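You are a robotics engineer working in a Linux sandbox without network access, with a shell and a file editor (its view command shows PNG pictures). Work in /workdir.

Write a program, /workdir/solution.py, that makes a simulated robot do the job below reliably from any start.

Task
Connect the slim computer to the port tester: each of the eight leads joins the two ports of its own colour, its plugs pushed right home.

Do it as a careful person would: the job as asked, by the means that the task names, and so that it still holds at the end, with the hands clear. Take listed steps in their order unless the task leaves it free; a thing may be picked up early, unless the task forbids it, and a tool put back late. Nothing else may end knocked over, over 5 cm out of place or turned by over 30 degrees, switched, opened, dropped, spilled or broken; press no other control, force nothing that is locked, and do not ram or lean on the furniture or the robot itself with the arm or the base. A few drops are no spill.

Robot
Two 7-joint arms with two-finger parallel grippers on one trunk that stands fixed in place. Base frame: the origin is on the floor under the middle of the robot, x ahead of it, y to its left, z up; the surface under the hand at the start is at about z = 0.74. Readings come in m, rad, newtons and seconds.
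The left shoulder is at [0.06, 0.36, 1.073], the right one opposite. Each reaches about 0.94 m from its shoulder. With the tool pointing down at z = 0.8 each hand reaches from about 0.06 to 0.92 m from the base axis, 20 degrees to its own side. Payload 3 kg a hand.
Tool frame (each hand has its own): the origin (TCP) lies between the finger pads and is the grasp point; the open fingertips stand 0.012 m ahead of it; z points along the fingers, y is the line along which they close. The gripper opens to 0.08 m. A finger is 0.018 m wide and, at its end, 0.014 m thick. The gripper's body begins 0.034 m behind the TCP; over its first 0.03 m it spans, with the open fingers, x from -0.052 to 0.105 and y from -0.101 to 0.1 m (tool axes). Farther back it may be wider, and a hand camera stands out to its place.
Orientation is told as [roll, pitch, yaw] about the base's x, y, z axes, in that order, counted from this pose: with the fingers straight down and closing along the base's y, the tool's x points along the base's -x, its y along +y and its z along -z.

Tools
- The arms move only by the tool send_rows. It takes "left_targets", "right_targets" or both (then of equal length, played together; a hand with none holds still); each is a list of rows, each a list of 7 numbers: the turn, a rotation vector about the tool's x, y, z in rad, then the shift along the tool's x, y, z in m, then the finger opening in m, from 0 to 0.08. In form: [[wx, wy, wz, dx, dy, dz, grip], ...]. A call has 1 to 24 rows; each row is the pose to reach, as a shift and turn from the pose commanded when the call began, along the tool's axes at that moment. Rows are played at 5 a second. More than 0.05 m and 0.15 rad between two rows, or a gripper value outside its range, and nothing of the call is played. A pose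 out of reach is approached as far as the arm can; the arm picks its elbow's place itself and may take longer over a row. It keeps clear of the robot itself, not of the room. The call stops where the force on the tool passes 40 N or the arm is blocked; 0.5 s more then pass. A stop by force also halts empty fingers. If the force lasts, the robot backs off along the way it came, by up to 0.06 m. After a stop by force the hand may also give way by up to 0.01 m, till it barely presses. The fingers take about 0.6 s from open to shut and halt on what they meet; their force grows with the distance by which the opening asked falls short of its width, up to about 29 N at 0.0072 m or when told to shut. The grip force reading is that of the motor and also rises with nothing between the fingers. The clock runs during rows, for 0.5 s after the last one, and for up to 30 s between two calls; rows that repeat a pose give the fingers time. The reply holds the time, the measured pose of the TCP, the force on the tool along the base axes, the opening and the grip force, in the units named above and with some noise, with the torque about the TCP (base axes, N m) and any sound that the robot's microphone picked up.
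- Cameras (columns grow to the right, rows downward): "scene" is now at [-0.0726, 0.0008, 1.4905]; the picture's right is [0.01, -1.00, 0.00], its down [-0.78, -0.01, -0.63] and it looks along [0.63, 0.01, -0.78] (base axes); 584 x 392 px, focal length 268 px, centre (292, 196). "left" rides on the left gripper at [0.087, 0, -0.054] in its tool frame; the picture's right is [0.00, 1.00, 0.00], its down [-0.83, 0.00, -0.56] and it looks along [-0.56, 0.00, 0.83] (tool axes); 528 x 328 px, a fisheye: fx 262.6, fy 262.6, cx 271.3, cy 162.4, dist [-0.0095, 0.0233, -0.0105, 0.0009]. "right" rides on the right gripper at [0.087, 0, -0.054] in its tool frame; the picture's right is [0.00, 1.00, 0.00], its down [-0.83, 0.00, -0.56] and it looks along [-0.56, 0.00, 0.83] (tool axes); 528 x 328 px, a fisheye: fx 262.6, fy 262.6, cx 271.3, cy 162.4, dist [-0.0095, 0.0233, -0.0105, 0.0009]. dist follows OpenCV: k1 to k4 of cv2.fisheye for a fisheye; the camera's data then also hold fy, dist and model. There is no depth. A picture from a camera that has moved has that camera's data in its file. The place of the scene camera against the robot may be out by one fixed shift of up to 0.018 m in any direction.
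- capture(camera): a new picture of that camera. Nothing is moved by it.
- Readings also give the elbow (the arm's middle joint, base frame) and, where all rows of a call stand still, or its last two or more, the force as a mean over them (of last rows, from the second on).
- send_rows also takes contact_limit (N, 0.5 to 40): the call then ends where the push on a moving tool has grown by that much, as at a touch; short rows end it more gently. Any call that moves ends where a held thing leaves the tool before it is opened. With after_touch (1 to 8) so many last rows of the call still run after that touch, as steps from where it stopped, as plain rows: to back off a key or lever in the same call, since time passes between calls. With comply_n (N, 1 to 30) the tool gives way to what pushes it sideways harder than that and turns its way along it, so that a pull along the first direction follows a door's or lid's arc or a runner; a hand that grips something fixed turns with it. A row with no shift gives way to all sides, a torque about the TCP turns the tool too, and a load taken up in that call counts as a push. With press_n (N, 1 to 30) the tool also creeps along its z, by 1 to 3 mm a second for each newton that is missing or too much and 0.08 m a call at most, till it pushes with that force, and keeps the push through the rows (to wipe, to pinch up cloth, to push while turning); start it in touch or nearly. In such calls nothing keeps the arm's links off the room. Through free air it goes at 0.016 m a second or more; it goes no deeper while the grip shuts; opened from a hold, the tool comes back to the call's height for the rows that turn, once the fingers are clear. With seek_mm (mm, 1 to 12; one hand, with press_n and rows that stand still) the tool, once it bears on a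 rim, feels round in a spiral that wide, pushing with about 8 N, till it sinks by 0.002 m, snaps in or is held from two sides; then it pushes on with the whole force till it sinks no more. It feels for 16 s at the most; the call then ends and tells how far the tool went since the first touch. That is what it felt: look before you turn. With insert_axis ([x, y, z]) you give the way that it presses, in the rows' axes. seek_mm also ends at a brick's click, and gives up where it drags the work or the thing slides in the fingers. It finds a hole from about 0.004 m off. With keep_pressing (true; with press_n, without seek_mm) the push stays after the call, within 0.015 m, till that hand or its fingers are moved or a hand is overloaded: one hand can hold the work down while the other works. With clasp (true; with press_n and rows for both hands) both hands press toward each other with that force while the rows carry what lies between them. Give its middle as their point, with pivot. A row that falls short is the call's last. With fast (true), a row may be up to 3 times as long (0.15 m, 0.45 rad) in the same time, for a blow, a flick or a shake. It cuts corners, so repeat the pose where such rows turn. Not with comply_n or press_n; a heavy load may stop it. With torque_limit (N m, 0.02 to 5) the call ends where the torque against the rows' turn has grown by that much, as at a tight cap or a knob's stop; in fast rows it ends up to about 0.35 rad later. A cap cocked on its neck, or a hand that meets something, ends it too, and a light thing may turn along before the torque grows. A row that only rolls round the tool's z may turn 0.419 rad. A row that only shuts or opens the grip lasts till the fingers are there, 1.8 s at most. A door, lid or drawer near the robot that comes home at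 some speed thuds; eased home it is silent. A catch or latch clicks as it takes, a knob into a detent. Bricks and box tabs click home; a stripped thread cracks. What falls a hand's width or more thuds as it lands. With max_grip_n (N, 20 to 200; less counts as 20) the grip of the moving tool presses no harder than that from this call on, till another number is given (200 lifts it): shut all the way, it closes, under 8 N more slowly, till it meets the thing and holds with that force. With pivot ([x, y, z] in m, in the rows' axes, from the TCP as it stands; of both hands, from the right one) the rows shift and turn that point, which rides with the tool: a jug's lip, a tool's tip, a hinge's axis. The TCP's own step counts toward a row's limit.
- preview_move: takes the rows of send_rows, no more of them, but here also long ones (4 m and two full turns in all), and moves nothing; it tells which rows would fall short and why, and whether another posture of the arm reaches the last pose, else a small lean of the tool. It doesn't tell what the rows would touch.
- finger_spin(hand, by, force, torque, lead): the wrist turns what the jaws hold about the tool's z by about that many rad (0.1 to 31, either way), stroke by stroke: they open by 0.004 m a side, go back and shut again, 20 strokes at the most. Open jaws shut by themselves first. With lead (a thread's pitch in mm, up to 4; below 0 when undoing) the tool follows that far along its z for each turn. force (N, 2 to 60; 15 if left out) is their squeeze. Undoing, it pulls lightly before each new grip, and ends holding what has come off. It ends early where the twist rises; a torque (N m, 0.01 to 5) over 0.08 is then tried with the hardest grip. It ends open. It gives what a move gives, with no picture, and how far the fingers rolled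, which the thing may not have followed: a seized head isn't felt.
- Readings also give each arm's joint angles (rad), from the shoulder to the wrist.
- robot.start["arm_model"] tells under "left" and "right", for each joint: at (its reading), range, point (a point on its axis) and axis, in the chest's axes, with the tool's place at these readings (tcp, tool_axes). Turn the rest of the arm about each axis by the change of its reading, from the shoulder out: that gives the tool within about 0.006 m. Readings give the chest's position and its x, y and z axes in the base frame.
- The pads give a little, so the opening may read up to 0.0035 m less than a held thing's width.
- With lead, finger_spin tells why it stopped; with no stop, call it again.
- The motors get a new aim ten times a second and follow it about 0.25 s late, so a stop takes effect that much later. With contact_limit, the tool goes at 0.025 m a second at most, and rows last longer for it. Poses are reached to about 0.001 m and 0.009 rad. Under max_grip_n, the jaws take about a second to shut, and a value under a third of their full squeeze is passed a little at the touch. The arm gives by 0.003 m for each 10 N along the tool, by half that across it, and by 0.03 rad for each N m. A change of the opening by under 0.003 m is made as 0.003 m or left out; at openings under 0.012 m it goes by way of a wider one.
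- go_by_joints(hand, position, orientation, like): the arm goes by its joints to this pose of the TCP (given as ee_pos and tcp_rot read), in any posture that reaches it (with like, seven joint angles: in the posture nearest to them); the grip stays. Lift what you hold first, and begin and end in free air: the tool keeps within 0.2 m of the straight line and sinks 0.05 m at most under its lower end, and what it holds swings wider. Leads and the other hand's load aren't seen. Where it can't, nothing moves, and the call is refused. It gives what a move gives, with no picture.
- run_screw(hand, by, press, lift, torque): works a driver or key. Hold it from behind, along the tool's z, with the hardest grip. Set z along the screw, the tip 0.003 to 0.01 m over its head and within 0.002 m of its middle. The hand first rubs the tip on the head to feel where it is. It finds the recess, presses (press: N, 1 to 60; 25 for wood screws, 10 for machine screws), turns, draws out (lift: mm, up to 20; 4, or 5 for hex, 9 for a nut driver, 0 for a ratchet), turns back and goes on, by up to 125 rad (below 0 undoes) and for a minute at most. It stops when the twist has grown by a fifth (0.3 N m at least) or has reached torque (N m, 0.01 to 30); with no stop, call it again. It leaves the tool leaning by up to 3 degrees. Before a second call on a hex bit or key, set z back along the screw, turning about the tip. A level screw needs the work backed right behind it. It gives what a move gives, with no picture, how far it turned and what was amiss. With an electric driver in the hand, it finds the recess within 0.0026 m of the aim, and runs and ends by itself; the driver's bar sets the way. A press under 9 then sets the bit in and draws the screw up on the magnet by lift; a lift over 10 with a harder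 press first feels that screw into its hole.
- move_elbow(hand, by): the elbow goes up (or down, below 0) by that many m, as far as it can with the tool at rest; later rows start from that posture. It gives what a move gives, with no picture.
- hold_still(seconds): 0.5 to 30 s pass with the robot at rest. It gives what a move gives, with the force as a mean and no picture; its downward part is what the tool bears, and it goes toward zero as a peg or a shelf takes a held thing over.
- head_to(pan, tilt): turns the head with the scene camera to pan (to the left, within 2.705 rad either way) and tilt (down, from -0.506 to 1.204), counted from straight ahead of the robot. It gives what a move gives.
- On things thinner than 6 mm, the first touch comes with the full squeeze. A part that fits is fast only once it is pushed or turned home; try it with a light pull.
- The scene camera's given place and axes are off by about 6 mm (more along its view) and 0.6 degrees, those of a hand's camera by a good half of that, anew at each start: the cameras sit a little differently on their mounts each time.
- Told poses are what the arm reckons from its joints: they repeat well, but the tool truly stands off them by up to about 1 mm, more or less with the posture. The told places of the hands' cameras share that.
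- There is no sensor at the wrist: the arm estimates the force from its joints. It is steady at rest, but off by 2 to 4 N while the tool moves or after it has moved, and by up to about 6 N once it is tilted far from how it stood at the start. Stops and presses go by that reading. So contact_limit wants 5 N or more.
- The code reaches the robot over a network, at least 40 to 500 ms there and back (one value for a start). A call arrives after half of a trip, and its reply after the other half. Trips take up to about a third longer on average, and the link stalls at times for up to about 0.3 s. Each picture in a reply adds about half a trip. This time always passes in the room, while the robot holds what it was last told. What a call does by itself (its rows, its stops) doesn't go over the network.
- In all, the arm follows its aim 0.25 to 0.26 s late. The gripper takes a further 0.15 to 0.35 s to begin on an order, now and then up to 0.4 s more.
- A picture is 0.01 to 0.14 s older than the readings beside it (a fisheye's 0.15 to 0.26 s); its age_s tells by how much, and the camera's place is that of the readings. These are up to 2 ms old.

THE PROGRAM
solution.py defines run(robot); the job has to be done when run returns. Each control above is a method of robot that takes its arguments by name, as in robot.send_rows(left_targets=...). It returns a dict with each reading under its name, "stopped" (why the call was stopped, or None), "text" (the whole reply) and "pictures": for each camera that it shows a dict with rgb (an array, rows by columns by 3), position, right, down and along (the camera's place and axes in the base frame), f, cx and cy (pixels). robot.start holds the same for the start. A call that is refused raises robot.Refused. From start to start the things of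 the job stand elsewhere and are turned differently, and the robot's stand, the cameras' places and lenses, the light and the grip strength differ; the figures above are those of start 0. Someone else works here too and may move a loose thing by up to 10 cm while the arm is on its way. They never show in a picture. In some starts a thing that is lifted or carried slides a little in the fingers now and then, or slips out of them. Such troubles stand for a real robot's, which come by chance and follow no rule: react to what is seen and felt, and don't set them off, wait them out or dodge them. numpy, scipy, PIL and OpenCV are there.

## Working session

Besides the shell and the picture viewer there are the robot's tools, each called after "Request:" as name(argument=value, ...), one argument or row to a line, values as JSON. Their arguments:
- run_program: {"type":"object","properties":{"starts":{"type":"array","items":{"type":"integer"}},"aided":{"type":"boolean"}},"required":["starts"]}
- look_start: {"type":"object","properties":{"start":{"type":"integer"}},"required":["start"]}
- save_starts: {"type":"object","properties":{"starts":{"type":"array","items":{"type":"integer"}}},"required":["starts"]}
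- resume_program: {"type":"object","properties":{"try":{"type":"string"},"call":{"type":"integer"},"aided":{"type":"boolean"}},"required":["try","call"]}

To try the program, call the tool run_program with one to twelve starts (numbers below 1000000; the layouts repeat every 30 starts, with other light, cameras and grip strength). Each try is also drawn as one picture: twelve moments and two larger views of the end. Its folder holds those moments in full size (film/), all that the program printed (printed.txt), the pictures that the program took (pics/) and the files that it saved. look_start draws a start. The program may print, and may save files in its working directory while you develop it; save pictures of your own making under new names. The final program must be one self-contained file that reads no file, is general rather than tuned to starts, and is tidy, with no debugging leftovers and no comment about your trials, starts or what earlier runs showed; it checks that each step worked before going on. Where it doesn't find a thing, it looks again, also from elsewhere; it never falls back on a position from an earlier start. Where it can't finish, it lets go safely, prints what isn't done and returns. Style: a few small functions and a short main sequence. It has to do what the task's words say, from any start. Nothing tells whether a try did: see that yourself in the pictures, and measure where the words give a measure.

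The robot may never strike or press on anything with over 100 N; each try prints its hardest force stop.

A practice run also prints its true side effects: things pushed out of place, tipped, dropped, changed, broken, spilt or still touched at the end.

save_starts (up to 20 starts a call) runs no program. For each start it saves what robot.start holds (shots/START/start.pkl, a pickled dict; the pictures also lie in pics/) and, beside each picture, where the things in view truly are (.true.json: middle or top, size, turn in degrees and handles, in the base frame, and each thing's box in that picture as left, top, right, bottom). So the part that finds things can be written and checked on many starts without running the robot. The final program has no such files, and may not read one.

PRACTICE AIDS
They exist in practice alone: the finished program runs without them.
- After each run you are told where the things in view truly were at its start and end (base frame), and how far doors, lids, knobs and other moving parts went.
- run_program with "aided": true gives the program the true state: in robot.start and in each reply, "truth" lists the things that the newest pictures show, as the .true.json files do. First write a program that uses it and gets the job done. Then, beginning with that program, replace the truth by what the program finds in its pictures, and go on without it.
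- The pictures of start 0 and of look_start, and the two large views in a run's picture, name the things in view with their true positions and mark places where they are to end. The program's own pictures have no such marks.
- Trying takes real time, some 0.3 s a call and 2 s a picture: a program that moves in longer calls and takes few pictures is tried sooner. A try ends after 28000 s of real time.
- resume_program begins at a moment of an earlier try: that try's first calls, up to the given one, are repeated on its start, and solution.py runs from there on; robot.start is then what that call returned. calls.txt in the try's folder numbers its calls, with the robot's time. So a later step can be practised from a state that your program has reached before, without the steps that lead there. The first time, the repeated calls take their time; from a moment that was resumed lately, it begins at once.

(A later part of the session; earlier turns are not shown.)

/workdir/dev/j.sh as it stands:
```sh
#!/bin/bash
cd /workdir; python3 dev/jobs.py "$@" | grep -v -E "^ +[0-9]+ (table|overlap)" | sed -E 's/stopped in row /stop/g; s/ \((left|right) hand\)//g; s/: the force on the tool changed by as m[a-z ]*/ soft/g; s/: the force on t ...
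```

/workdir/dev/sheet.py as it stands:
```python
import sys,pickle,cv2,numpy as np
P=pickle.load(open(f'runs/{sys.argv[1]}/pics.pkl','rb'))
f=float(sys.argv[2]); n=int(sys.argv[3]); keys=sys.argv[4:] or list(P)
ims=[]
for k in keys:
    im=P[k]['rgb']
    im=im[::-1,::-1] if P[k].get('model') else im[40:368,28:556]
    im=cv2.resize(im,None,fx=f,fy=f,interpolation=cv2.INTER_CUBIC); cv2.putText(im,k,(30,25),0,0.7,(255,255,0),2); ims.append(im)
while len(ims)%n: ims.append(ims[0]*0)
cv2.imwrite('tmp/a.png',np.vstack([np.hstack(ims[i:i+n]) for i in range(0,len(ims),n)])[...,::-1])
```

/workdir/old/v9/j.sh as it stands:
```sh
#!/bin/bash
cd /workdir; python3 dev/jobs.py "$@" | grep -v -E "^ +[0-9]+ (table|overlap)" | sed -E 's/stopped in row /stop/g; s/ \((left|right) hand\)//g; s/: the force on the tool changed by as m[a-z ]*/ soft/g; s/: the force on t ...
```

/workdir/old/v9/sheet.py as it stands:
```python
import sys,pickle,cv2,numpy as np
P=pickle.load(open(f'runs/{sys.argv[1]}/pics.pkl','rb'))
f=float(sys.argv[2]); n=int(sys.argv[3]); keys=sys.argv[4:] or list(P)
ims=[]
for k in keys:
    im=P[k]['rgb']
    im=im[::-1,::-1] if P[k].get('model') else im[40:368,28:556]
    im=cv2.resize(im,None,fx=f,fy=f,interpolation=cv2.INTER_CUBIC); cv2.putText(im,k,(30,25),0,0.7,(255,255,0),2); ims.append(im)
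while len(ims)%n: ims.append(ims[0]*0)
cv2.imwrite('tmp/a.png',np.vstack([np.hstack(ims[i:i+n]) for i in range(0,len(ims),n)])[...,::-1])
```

View /workdir/tmp/a.png

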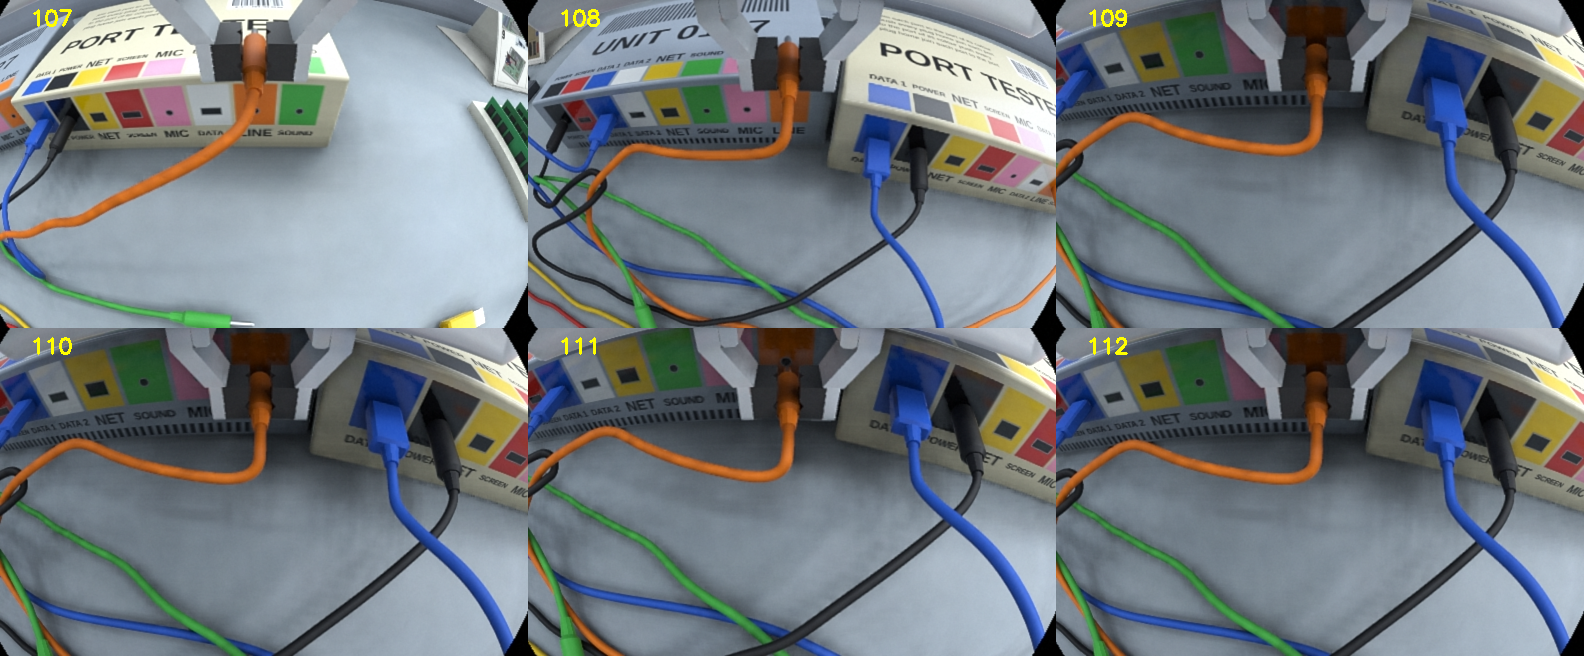

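```bash
cd /workdir; python3 dev/plans.py 044_start46 sh 0.8 2 026 042 054 230; cat dev/plans.py
```

```text
import sys,cv2,numpy as np,glob
d=f'runs/{sys.argv[1]}'; kind=sys.argv[2]; f=float(sys.argv[3]); n=int(sys.argv[4]); keys=sys.argv[5:]
half = kind.endswith('h'); kind=kind[0]
fs=[f'{d}/{kind}{int(k):03d}.jpg' for k in keys] or sorted(glob.glob(f'{d}/{kind}[0-9]*.jpg'))
ims=[]
for p in fs:
    im=cv2.imread(p)
    if half: im=im[:,:im.shape[1]//2]
    im=cv2.resize(im,None,fx=f,fy=f,interpolation=cv2.INTER_AREA if f<1 else cv2.INTER_CUBIC); cv2.putText(im,p.split('/')[-1][:-4],(5,20),0,.6,(0,255,255),2); ims.append(im)
h=max(i.shape[0] for i in ims); w=max(i.shape[1] for i in ims)
ims=[cv2.copyMakeBorder(i,0,h-i.shape[0],0,w-i.shape[1],0) for i in ims]
while len(ims)%n: ims.append(ims[0]*0)
cv2.imwrite('tmp/a.png',np.vstack([np.hstack(ims[i:i+n]) for i in range(0,len(ims),n)]))
```

View /workdir/tmp/a.png

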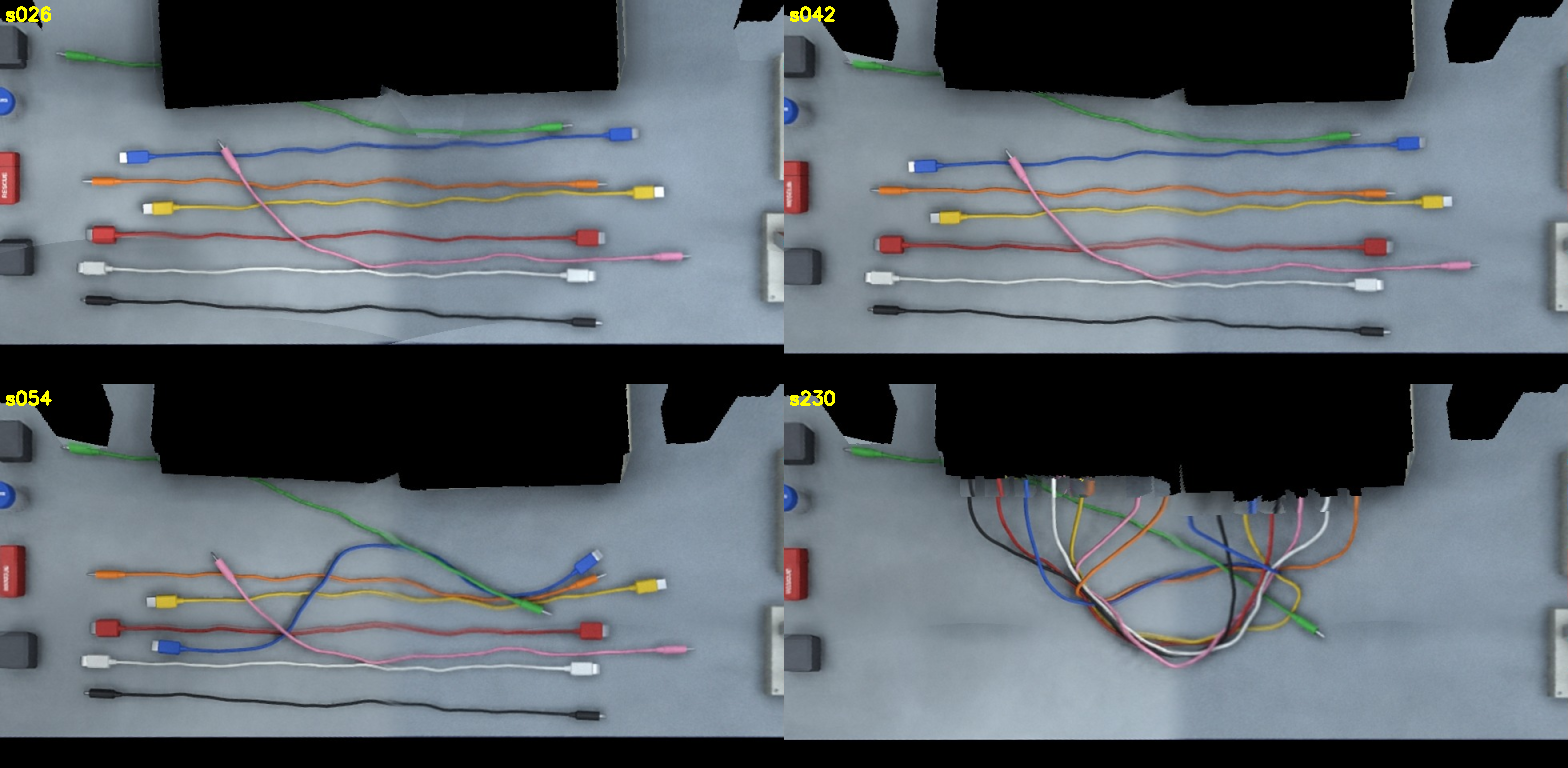

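```bash
cd /workdir; awk -F'[[ ]' '$2>=1425 && $2<=1462' runs/044_start184/log.txt | grep -v " end " | cut -c1-260 | head -40; echo; awk -F'[[ ]' '$2>=2120 && $2<=2155' runs/044_start47/log.txt | grep -v " end " | cut -c1-260 | head -40; grep -n -A22 "def ease_back" old/v9/p7_handle.py
```

```text
[1430 t=3285 p410] overlap left [-124.2   39.5   -0.9   30. ]
[1430 t=3285 p410] overlap right [  -5.9 -107.7    0.2   10. ]
[1431 t=3292 p410] JOB left pink comb 3.92
[1435 t=3299 p410] rake down [ 0.2 -0.3  0.2  2.  -5.  -0.6] [ 0.9 -1.7  2.4] 0.045
[1441 t=3312 p412]    reply: stopped in row 7 (left hand): the force on the tool changed by as much as was asked; the commanded pose now lies on the row's line, as far along as the tool got
[1441 t=3312 p412] TAUT left [0.466 0.16  0.769] [ 0.467  0.159  0.876 -0.005 -0.009 -0.007] [ 4.4 -3.  -2.1]
[1445 t=3318 p413]    reply: stopped in row 3 (left hand): the force on the tool changed by as much as was asked; the commanded pose now lies on the row's line, as far along as the tool got
[1445 t=3318 p413] TAUT left [0.467 0.16  0.85 ] [ 0.467  0.159  0.88  -0.014 -0.009 -0.012] [ 5.7 -5.2 -3.2]
[1449 t=3323 p414]    reply: stopped in row 2 (left hand): the force on the tool changed by as much as was asked; the commanded pose now lies on the row's line, as far along as the tool got
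[1449 t=3323 p414] TAUT left [0.467 0.159 0.873] [ 0.468  0.16   0.889 -0.007 -0.012 -0.012] [ 8.5 -2.8 -4.4]
[1453 t=3331 p415]    reply: stopped in row 3 (left hand): the force on the tool changed by as much as was asked; the commanded pose now lies on the row's line, as far along as the tool got
[1453 t=3331 p415] TAUT left [0.468 0.159 0.885] [ 0.468  0.154  0.923 -0.054 -0.018 -0.035] [ 6.1 -8.1 -5.7]
[1456 t=3335 p416] CHECKPOINT 1456 [([-0.00061, -0.000331, -0.004275, -0.00497, -0.000366, -0.00181], [0.622551, 0.220122, 0.780894, -0.001726, 0.005951, -0.002422], ['black', 'red', 'blue', 'white', 'yellow', 'green', 'pink', 'orange'], ['black', 'blue', 'gre
[1462 t=3341 p420] box left 7 [-129.4   76.7   -0.4    3.4   -1.  -750.4] 0.17

[2121 t=4128 p466] down [-0.1 -0.1  3.4 -0.  -1.  -1.5] [-2.3 -0.7  5.2] [ 0.344  0.986  0.433  1.466 -0.51   0.801  1.965]
[2125 t=4132 p467] down [ 0.3 -0.2  0.6  0.   0.  -1.5] [-1.3 -0.2  0.7] [ 0.267  0.981  0.433  1.487 -0.515  0.789  1.901]
[2126 t=4132 p468] SLIDE 0.05
[2127 t=4137 p468] down [ 0.7  0.   0.5  2.  -2.  -3.5] [-1.2  3.2  1. ] [ 0.346  0.993  0.429  1.463 -0.508  0.801  1.962]
[2128 t=4139 p468] took left white 0.0157 [ 0.0225 -0.0101 -0.1187  0.0309] [-2.3  3.1  1.8]
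[2130 t=4149 p468]    reply: stopped in row 11 (left hand): the force on the tool changed by as much as was asked; the commanded pose now lies on the row's line, as far along as the tool got
[2130 t=4149 p468] TAUT left [ 0.605 -0.092  0.789] [ 0.549  0.018  0.811 -0.005 -0.017  1.283] [ 1.7 -2.3 -2.3]
[2133 t=4153 p469]    reply: stopped in row 13 (left hand): the force on the tool changed by as much as was asked; the commanded pose now lies on the row's line, as far along as the tool got
[2133 t=4153 p469] put [ 0.548   0.1319  0.7544  0.     -0.0309  1.5708] [-140.4  -14.2    9.3   -4.5   16.5 -287.7] 0.0155
[2135 t=4163 p469]    reply: stopped in row 11 (left hand): the force on the tool changed by as much as was asked; the commanded pose now lies on the row's line, as far along as the tool got
[2135 t=4163 p469] TAUT left [ 0.562 -0.009  0.759] [ 0.562 -0.008  0.937  0.01  -0.019  1.281] [-0.1 -3.5 -5.2]
[2139 t=4170 p470]    reply: stopped in row 4 (left hand): the force on the tool changed by as much as was asked; the commanded pose now lies on the row's line, as far along as the tool got
[2139 t=4170 p470] TAUT left [ 0.562 -0.008  0.893] [ 0.561 -0.     0.942  0.014 -0.014  1.251] [ 1.6 -3.1 -5.4]
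[2143 t=4174 p471]    reply: stopped in row 3 (left hand): the force on the tool changed by as much as was asked; the commanded pose now lies on the row's line, as far along as the tool got
[2143 t=4174 p471] TAUT left [ 0.561 -0.002  0.93 ] [ 0.559  0.006  0.937  0.014 -0.022  1.22 ] [ 2.  -5.7 -8. ]
[2147 t=4180 p472]    reply: stopped in row 4 (left hand): the force on the tool changed by as much as was asked; the commanded pose now lies on the row's line, as far along as the tool got
[2147 t=4180 p472] TAUT left [0.559 0.004 0.935] [ 0.553  0.035  0.943  0.026 -0.021  1.121] [ 1.5 -5.1 -5.3]
[2150 t=4185 p473]    reply: heard: pop
[2151 t=4186 p473]    reply: stopped (left hand): the force on the tool passed its limit at 41 N (the readings are from after the stop); the commanded pose is now the measured one
[2151 t=4186 p473] CHECKPOINT 2151 [([0.001797, -0.000123, -0.005154, 0.001608, 1.4e-05, -0.004845], [0.753117, 0.097979, 0.781613, -0.002206, 0.000785, 0.168592], ['black', 'red', 'blue', 'white', 'yellow', 'green', 'pink', 'orange'], ['blue', 'green', 'orang
129:def ease_back(hand, plan, plugs):
130-    """If the hand's box stands on a lead, push it back just far enough; tell whether it did."""
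131-    lifted = place(hand.box, SLOTS[[0, -1]])[:, 2].max() - TABLE - PORT_HEIGHT
132-    right, left = overlap(hand, plan, plugs)
133-    length = min(max(right, left, 0) + 0.01, 0.036 - apart(hand.box, hand.first_box))
134-    note("overlap", hand.side, np.round(np.array([right, left, lifted, length]) * 1000, 1))  # dbg
135-    if hand.home or hand.tries["box"] >= 3 or length < 0.005 or lifted < 0.0022:
136-        return False
137-    touch = level(hand.box) @ pose(0, np.clip(left - right, -0.04, 0.04), 0.016)
138-    before, after = (touch @ pose(ahead, pitch=-0.5) @ pose(-FINGER_WIDE / 2, 0, FINGER_TIP) for ahead in (-0.01, length + 0.004))
139-    park(hand.other)
140-    hand.grip = 0
141-    hand.go(hand.above(0.15), raised(before, 0.07), before, step=0.025)
142-    hand.tries["box"] += 1 if hand.go(after, step=0.003, rest=1, contact_limit=33) else 3
143-    note("shoved", np.round((hand.tool - after)[:3, 3] * 1000, 1), hand.force)  # dbg
144-    hand.go(before, step=0.015)
145-    return True
146-
147-
148-def regrip(hand):
149-    """The other hand takes the held plug by its nose, which squares it, turns it flat if it is on edge and gives it back."""
150-    helper, colour = hand.other, hand.held.colour
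151-    kind, meeting = KINDS[colour], hand.middle() @ pose(-0.17, hand.out * 0.12, 0.13, pitch=-0.75, yaw=-hand.out * np.pi / 2)
```

```bash
cd /workdir; python3 dev/sheet.py 044_start184 1.0 3 410 411 412 413 414 415; cp tmp/a.png tmp/b.png; python3 dev/sheet.py 044_start47 1.0 3 467 468 469 470 471 472
```

```text
(no output)
```

View /workdir/tmp/b.png

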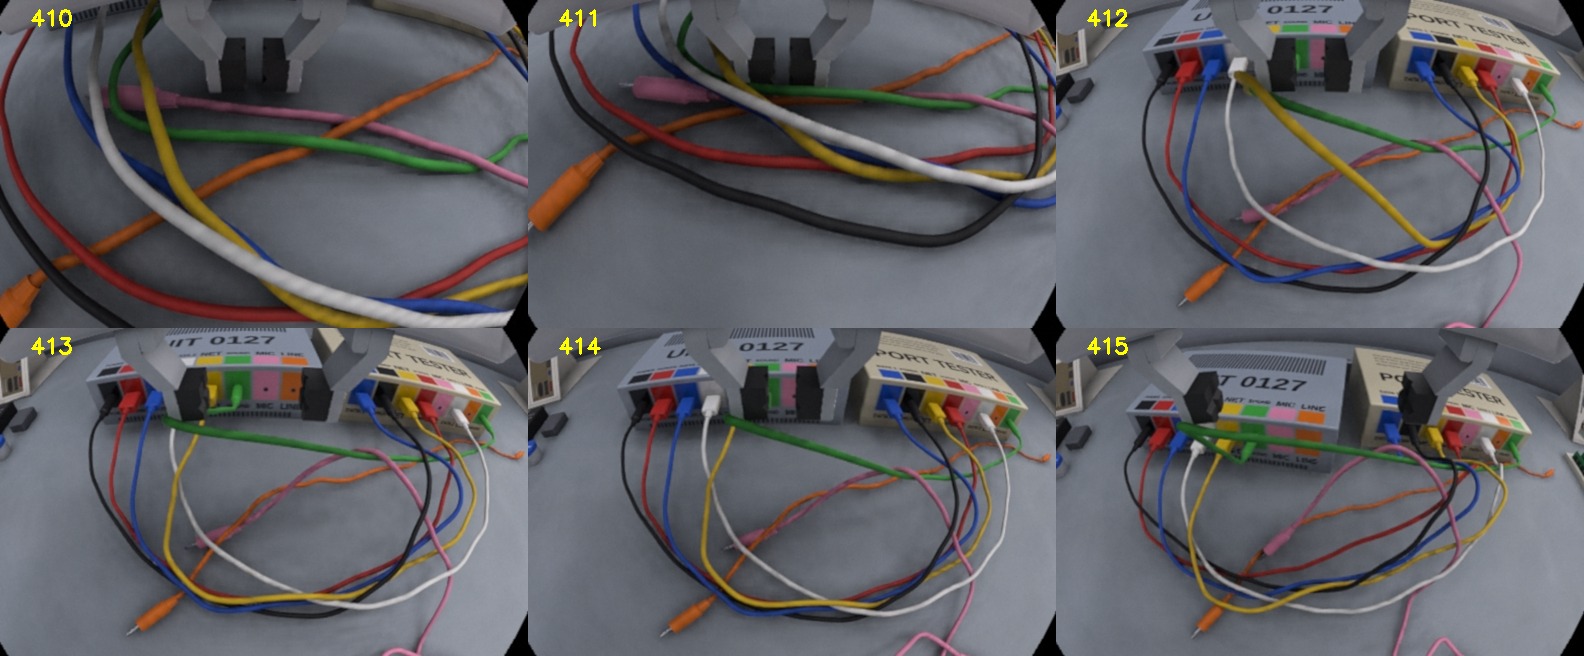

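View /workdir/tmp/a.png

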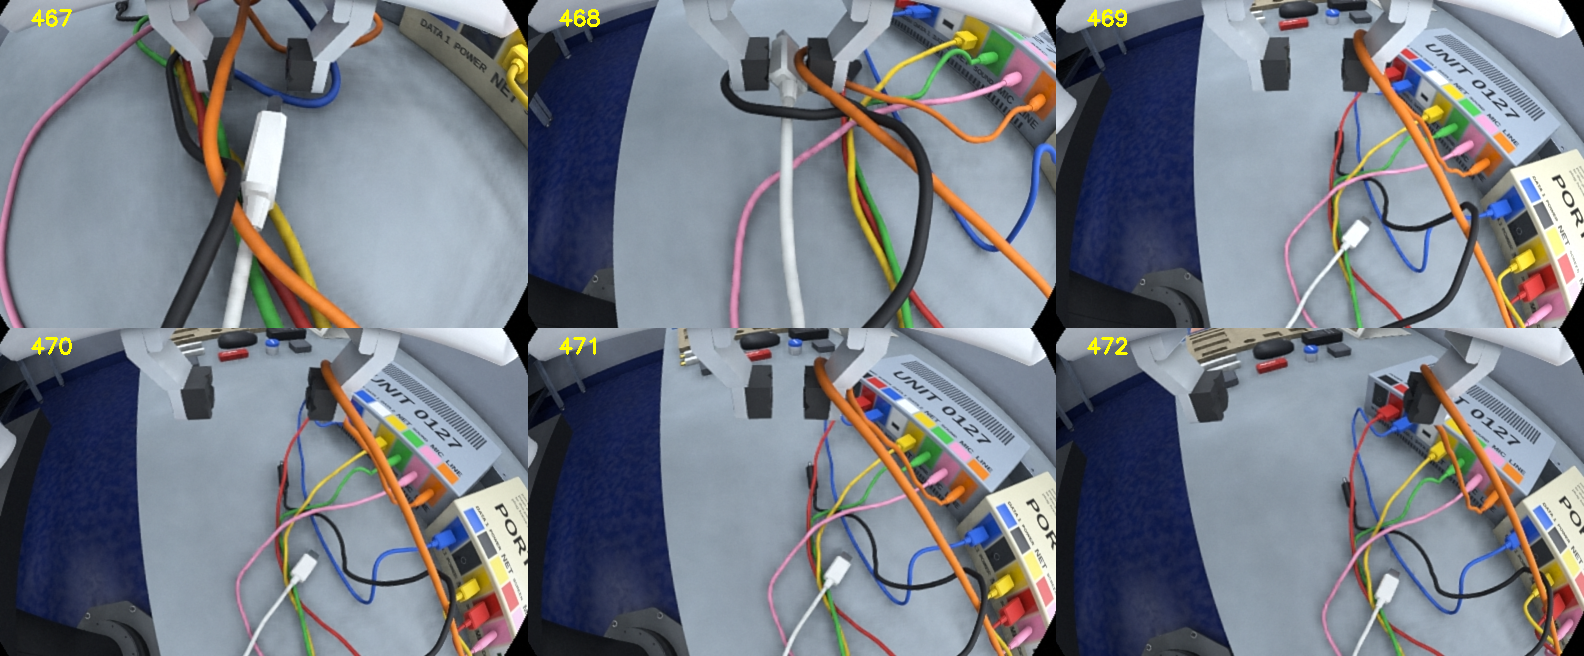

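```bash
cd /workdir; W=330 dev/j.sh 044_start47 | head -40
```

```text
== 044_start47
   20 left 5.0 blaredbluwhiyelgrepinora [0.7646 0.1257 0.7814 0.0011 -0.0005 0.0041] 0.14 [1. 1. 1. 0.7 1. 1. 1. 1.]
   39 right 4.3 blublayelredpinwhioragre [0.7482 -0.1724 0.7817 0.0014 0.0063 -0.0467] 0.16 [1. 1. 0.9 0.9 1. 0.4 0.9 1.]
50 p22 Rora rake 1.8: fit0.84 rake len0.032
72 p30 Lblu move 2.0: fit0.89 move(2.0 b23) w15.3 put
96 p37 Rgre rake 3.8: fit0.82 rake len0.087
118 p45 Lbla insert 0.0: fit0.88 insert(0.0 b25) w10.8
128 p47 Rbla insert 0.0: fit0.87 insert(0.0 b25) w11.1 e-0.6/0.039 OK1.2 e1.9/0.005 OK-0.0
180 p55 Lblu insert 1.0: fit0.77 insert(1.0 b23) dn1.2 w15.0
189 p57 Rblu insert 0.0: fit0.9 insert(0.0 b23) w15.3 e-1.2/-0.256 e0.1/-0.001 ~ OK-0.6 <stop14 soft> regrip 0.0084 regrip2 0.0084 w15.5 <stop22 soft> TAUT put BOXl175[-13.1, -27.3, -0.1, 177.8]
261 p72 Lgre move 1.4: fit0.82 move(1.4 b21 p0.34) w8.8 put
290 p82 Lblu insert 0.83: fit0.84 roll1.6 move(2.03 b19) w8.4 put
319 p93 Lblu insert 1.6: fit0.87 roll1.6 insert(2.41 b27) w8.4 regrip 0.0153 regrip2 0.0153 w15.3 e0.2/-0.004 ~ OK1.0
377 p103 Rora insert 1.0: fit0.83 insert(1.0 b21) w8.7
387 p105 Lora insert 0.0: fit0.84 insert(0.0 b21) w8.7 e0.7/0.057 ~ OK-0.3 e-0.2/0.058 ~ x-4.0 ~ x-5.5 x-12.8 ~ x-5.2 ~ x-5.2 regrip 0.0088 regrip2 0.0088 w9.1 e-0.8/0.048 ~ x-4.7 ~ x-4.6 x-12.1 ~ x-4.3 ~ x-4.4 regrip 0.0088 regrip2 0.0088 w9.0 e-0.8/0.004 ~ x-3.8 ~ x-3.3 ~ x-3.4 ~ x-3.4 x-12.1 put BOXr142[3.8, 3.4, -0.0, -33.5]
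708 p134 Lora insert 1.8: fit0.8 up[0.0, 4.9] insert(1.8 b21) w9.0 <pop | stop9: the force on the tool changed by a> TAUT regrip 0.0091 regrip2 0.0091 w9.0 e-3.1/0.012 ~ x-1.5 ~ x-1.3 ~ x-1.4 ~ x-1.1 ~ x-1.2 regrip 0.0088 regrip2 0.0088 w9.1 e-1.2/0.038 ~ x-0.1 ~ x-0.1 ~ x-0.2 ~ x-0.3 ~ x-0.6 <stop4 soft> put [seat left black No
1005 p174 Lora move 1.2: fit0.34 up[6.3, 6.1] NOWAY
1027 p184 Lbla insert 1.8: fit0.82 up[3.9, 2.5] insert(1.8 b25) w10.6 e0.3/0.0 x5.6 regrip 0.0112 regrip2 0.0111 w10.6 BOXl139[4.0, 2.1, -0.2, -34.9] e-1.5/0.098 OK3.8
1108 p198 Lora move 3.0: fit0.46 up[9.7, 9.5] move(2.96 b2 p-0.11) w8.8 <stop10 soft> TAUT <stop13 soft> put
1141 p209 Lora insert 3.4: NOWAY
1161 p219 Lora insert 4.26: NOWAY
1181 p229 Lora tug 5.01: <stop12 soft> tug 0.0034
1206 p235 Lora move 6.56: fit0.44 up[2.6, 5.1] move(5.4 b21) w8.7 put <stop7 soft> TAUT <stop2 soft> TAUT <stop3 soft> TAUT <pop, pop> BOXl168[-2.6, -2.0, -0.0, 23.9] [seat left black None] [seat right black None]
1260 p253 Lbla move 1.32: fit0.85 up[6.2, 8.8] move(1.58 b32) w10.6 put
1289 p263 Rbla tug 3.82: <stop11 soft> tug 0.0032
1312 p269 Lbla rake 0.8: fit0.88 rake len0.029
1335 p277 Lora insert 4.71: fit0.81 up[3.0, 4.0] insert(5.0 b21) w8.7 e-0.8/0.01 OK-0.1
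1371 p284 Lbla rake 4.6: fit0.88 up[-0.5, 3.0] rake len0.072 <stop9 HARD>
1393 p292 Lbla move 2.25: fit0.88 move(2.25 b6 p0.17) w10.6 put
1416 p298 Rgre move 1.57: fit0.83 move(1.47 b14) w8.5 put
1439 p304 Lpin insert 0.0: fit0.8 insert(0.0 b21) w8.5
1449 p306 Rpin insert 0.0: fit0.8 insert(0.0 b21) w8.8 e-0.9/0.107 OK0.8 e0.5/0.092 OK-0.2
1508 p314 Rwhi insert 1.0: fit0.69 roll-0.2 up[1.6, 2.7] insert(1.0 b23) w14.8
1517 p316 Lwhi insert 0.21: fit0.8 insert(0.21 b39) r5.7 w5.7 e-0.7/0.012 ~ OK-0.6 e-0.3/0.008 OK0.3
1581 p324 Rred insert 1.23: fit0.91 insert(1.0 b23) w19.2
1590 p326 Lred insert 0.21: fit0.9 insert(0.21 b39) r6.0 w6.0 e-0.6/-0.005 ~ OK-0.1 e-1.2/0.0 OK0.6
1645 p334 Lbla move 3.0: fit0.85 move(3.0 b25 p0.34) w11.1 put
1668 p340 Ryel insert 0.28: fit0.89 insert(0.21 b37) r6.0 w6.0
1680 p342 Lyel insert 0.21: fit0.87 insert(0.3 b37) r5.9 w5.9 e0.2/-0.063 ~ OK-0.9 e-0.7/0.008 OK0.2
1741 p350 Lgre insert 1.09: fit0.75 insert(1.0 b21) dn1.3 w8.5
```

```bash
cd /workdir; W=260 dev/j.sh 044_start184 | head -48
```

```text
== 044_start184
   20 left 5.4 blaredbluwhiyelgrepinora [0.6222 0.2201 0.781 0.0008 0.0037 -0.0001] 0.18 [1. 1. 1. 1. 1. 1. 1. 1.]
   39 right 5.3 blublayelredpinwhioragre [0.5995 -0.0764 0.7864 -0.0002 0.0294 0.0592] 0.14 [1. 1. 0.9 0.9 1. 0.7 1. 1.]
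 <stop17 soft>
   52 shoved [-14.8 4.1 -1.4] [-1.9 -3.1 1.]
 BOXr208[20.9, 2.8, 0.1, -25.7]
 <stop9 soft>
   62 shoved [-22.9 -0.4 -0.3] [-0.4 0.7 0.6]
 <stop9 soft>
   72 shoved [-23.1 -0.7 -0.2] [-2.3 -1.5 -0.2]
 BOXr202[1.8, 1.6, -0.1, -11.5]
80 p34 Rora move 1.3: fit0.83 move(1.3 b21 p0.17) w8.5 <stop4 soft> put
103 p40 Lblu move 1.45: fit0.89 move(1.48 b1 p0.17) w14.9 put
126 p46 Rblu rake 1.8: fit0.88 rake len0.042
149 p54 Rgre rake 1.8: fit0.83 rake len0.052
171 p62 Lpin rake 1.8: fit0.8 rake len0.042
193 p70 Lora comb 3.36: len0.125
211 p76 Lora rake 3.8: fit0.83 rake len0.064
232 p84 Rgre insert 1.0: fit0.81 insert(1.52 b14) dn1.2 w8.5
241 p86 Lgre insert 0.0: fit0.82 insert(0.18 b21) w8.5 e0.6/0.119 OK2.0 e-1.5/0.044 ~ OK0.8
300 p94 Lora insert 0.0: fit0.82 insert(0.0 b21) w8.5
309 p96 Rora insert 0.0: fit0.83 insert(0.0 b21) w8.7 <stop2 soft> TAUT <stop2 soft> TAUT put <stop5 soft> TAUT put
348 p106 Lpin insert 1.02: fit0.55 NOWAY
365 p112 Lora insert 0.8: fit0.82 insert(0.8 b21) w8.5
374 p114 Rora insert 0.8: fit0.84 rake len0.049 <stop2 soft> TAUT <stop10 soft> put
405 p123 Lpin insert 1.84: fit0.51 move(3.06 b25) w8.9
430 p129 Lora rake 1.87: fit0.81 rake len0.087
452 p137 Lora move 1.23: fit0.83 move(1.23 b17) w8.5 <stop2 soft> TAUT put
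484 p148 Rblu insert 1.0: fit0.84 insert(1.0 b23) w14.9
494 p150 Lblu insert 0.0: fit0.86 insert(0.0 b23) w15.1 e0.8/-0.008 x-7.7 x-7.9 x-7.0 x-7.1 ~ OK2.2 e0.5/0.005 OK0.1
585 p166 Lora insert 1.63: fit0.82 insert(1.63 b17) w8.5
594 p168 Rora insert 1.6: fit0.84 insert(1.6 b21) w8.5 <stop5 soft> TAUT <stop3 soft> TAUT <stop16 soft> put <stop5 soft> TAUT put
637 p182 Rora move 2.0: fit0.83 up[-0.3, 2.4] move(2.01 b21) w8.5 put
666 p192 Lpin comb 3.16: len0.06
691 p202 Lred insert 0.21: fit0.91 insert(0.22 b39) r5.6 w5.6
702 p204 Rred insert 0.16: fit0.9 insert(0.0 b23) w19.1 e-1.3/0.001 OK0.7 e-0.5/-0.003 OK0.3
761 p216 Rpin move 2.32: fit0.8 up[1.8, 5.7] move(2.26 b25) w8.5 put
791 p226 Rpin move 2.0: fit0.8 move(2.0 b21) w8.5 put
821 p236 Ryel insert 0.27: fit0.89 insert(0.29 b37) r6.0 w6.0
833 p238 Lyel insert 0.0: fit0.87 insert(0.0 b21) w14.1 e-0.2/0.006 OK0.5 e-0.9/-0.005 OK0.1
898 p250 Rwhi insert 0.71: fit0.83 insert(0.71 b39) r5.6 w5.6
909 p252 Lwhi insert 0.21: fit0.86 insert(0.21 b39) r5.6 w5.6 e0.2/0.01 OK0.4 e-0.1/-0.002 OK1.0
972 p264 Rbla insert 1.0: fit0.86 insert(1.0 b25) w10.5
982 p266 Lbla insert 0.21: fit0.88 insert(0.21 b41) r5.7 w5.7 e-0.1/0.167 OK0.4 e-1.3/0.116 OK0.9
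1043 p278 Lpin insert 2.6: fit0.35 up[4.7, 5.3] move(3.8 b21) w0.0
1074 p289 Lora move 2.16: fit0.83 move(2.65 b1) w8.5 <stop3 soft> TAUT put
1107 p300 Lora insert 2.4: fit0.84 insert(2.56 b14) w8.7
1118 p302 Rora insert 2.4: fit0.84 insert(2.52 b28) w8.5 <stop6 soft> TAUT <stop2 soft> TAUT put <stop3 soft> TAUT put
```

```bash
cd /workdir; grep -E "overlap right|TAUT" runs/044_start184/log.txt | head -36 | cut -c1-200; ls runs/044_start184 | grep "^s" | head -24 | tr '\n' ' '; python3 dev/plans.py 044_start184 sh 0.53 3 022 026 034 040 070 084 094 106 112 137 166 182
```

```text
[49 t=79 p22] overlap right [21.4 20.   4.6 30. ]
[59 t=101 p26] overlap right [ 8.3 -4.5  4.  18.3]
[69 t=120 p30] overlap right [ 9.  -7.8  4.3 19. ]
[79 t=138 p34] overlap right [  6.8 -12.2   4.2  16.8]
[102 t=201 p40] overlap right [-21.6 -12.2   4.3  10. ]
[125 t=271 p46] overlap right [-23.9 -12.4   4.2  10. ]
[148 t=330 p54] overlap right [-24.5 -12.5   4.1  10. ]
[170 t=389 p62] overlap right [-24.2 -13.7   4.1  10. ]
[192 t=442 p70] overlap right [-24.7 -13.7   4.2  10. ]
[210 t=495 p76] overlap right [-23.8 -24.4   4.   10. ]
[231 t=548 p84] overlap right [-23.5 -31.1   3.9  10. ]
[299 t=676 p94] overlap right [ -7.4 -31.3   4.1  10. ]
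[320 t=720 p98] TAUT left [0.503 0.268 0.784] [0.502 0.267 0.807 0.    0.005 1.88 ] [ 3.1 -5.8  0. ] right [ 0.581 -0.271  0.783] [ 0.57  -0.257  0.806 -0.002 -0.001 -1.405] [ 0.4 -0.4 -1.4]
[324 t=724 p100] TAUT left [0.502 0.267 0.801] [ 0.483  0.262  0.804 -0.005  0.011  1.876] [ 4.1 -7.8 -0.4]
[333 t=760 p101] TAUT right [ 0.573 -0.261  0.8  ] [ 0.553 -0.266  0.808  0.002 -0.002 -1.51 ] [ 3.4  1.8 -2.2]
[347 t=797 p106] overlap right [-31.  -43.4   4.1  10. ]
[364 t=837 p112] overlap right [-34. -47.   4.  10.]
[387 t=884 p118] TAUT left [0.489 0.264 0.783] [ 0.472  0.259  0.792 -0.005  0.007  1.984] [ 5.2 -7.1 -0.5]
[404 t=944 p123] overlap right [-31.1 -49.7   4.1  10. ]
[429 t=1004 p129] overlap right [-34.2 -52.4   3.9  10. ]
[451 t=1059 p137] overlap right [-34.2 -44.3   4.1  10. ]
[463 t=1086 p139] TAUT left [0.505 0.275 0.784] [ 0.481  0.268  0.794 -0.012  0.009  1.792] [ 4.6 -7.9 -0.7]
[483 t=1131 p148] overlap right [-37.  -49.5   3.2  10. ]
[584 t=1299 p166] overlap right [-33.3 -52.4   3.8  10. ]
[604 t=1345 p170] TAUT left [0.491 0.269 0.784] [0.489 0.265 0.83  0.003 0.    1.913] [  4.1 -10.8  -1.4] right [ 0.513 -0.247  0.783] [ 0.506 -0.218  0.83   0.002  0.    -2.002] [ 2.2  0.6 -2.8]
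[608 t=1350 p172] TAUT left [0.49  0.266 0.818] [0.452 0.258 0.815 0.003 0.007 1.911] [  5.9 -10.8  -1. ]
[616 t=1381 p173] TAUT right [ 0.508 -0.225  0.818] [ 0.529 -0.257  0.808  0.009  0.004 -1.672] [ 5.9  6.7 -3.4]
[636 t=1428 p182] overlap right [-41.6 -73.2   4.4  10. ]
[665 t=1498 p192] overlap right [-48.1 -69.1   3.8  10. ]
[690 t=1568 p202] overlap right [-48.2 -72.5   3.9  10. ]
[760 t=1702 p216] overlap right [-48.2 -74.3   3.6  10. ]
[790 t=1772 p226] overlap right [-48.2 -77.5   3.6  10. ]
[820 t=1846 p236] overlap right [-48.  -73.6   3.9  10. ]
[897 t=1984 p250] overlap right [-33.7 -33.7   4.1  10. ]
[971 t=2122 p264] overlap right [-40.  -40.    3.8  10. ]
[1042 t=2258 p278] overlap right [ -3.1 -10.8   4.   10. ]
s022.jpg s026.jpg s030.jpg s034.jpg s040.jpg s046.jpg s054.jpg s062.jpg s070.jpg s076.jpg s084.jpg s094.jpg s106.jpg s112.jpg s123.jpg s129.jpg s137.jpg s144.jpg s148.jpg s162.jpg s166.jpg s178.jpg s182.jpg s188.jpg 
```

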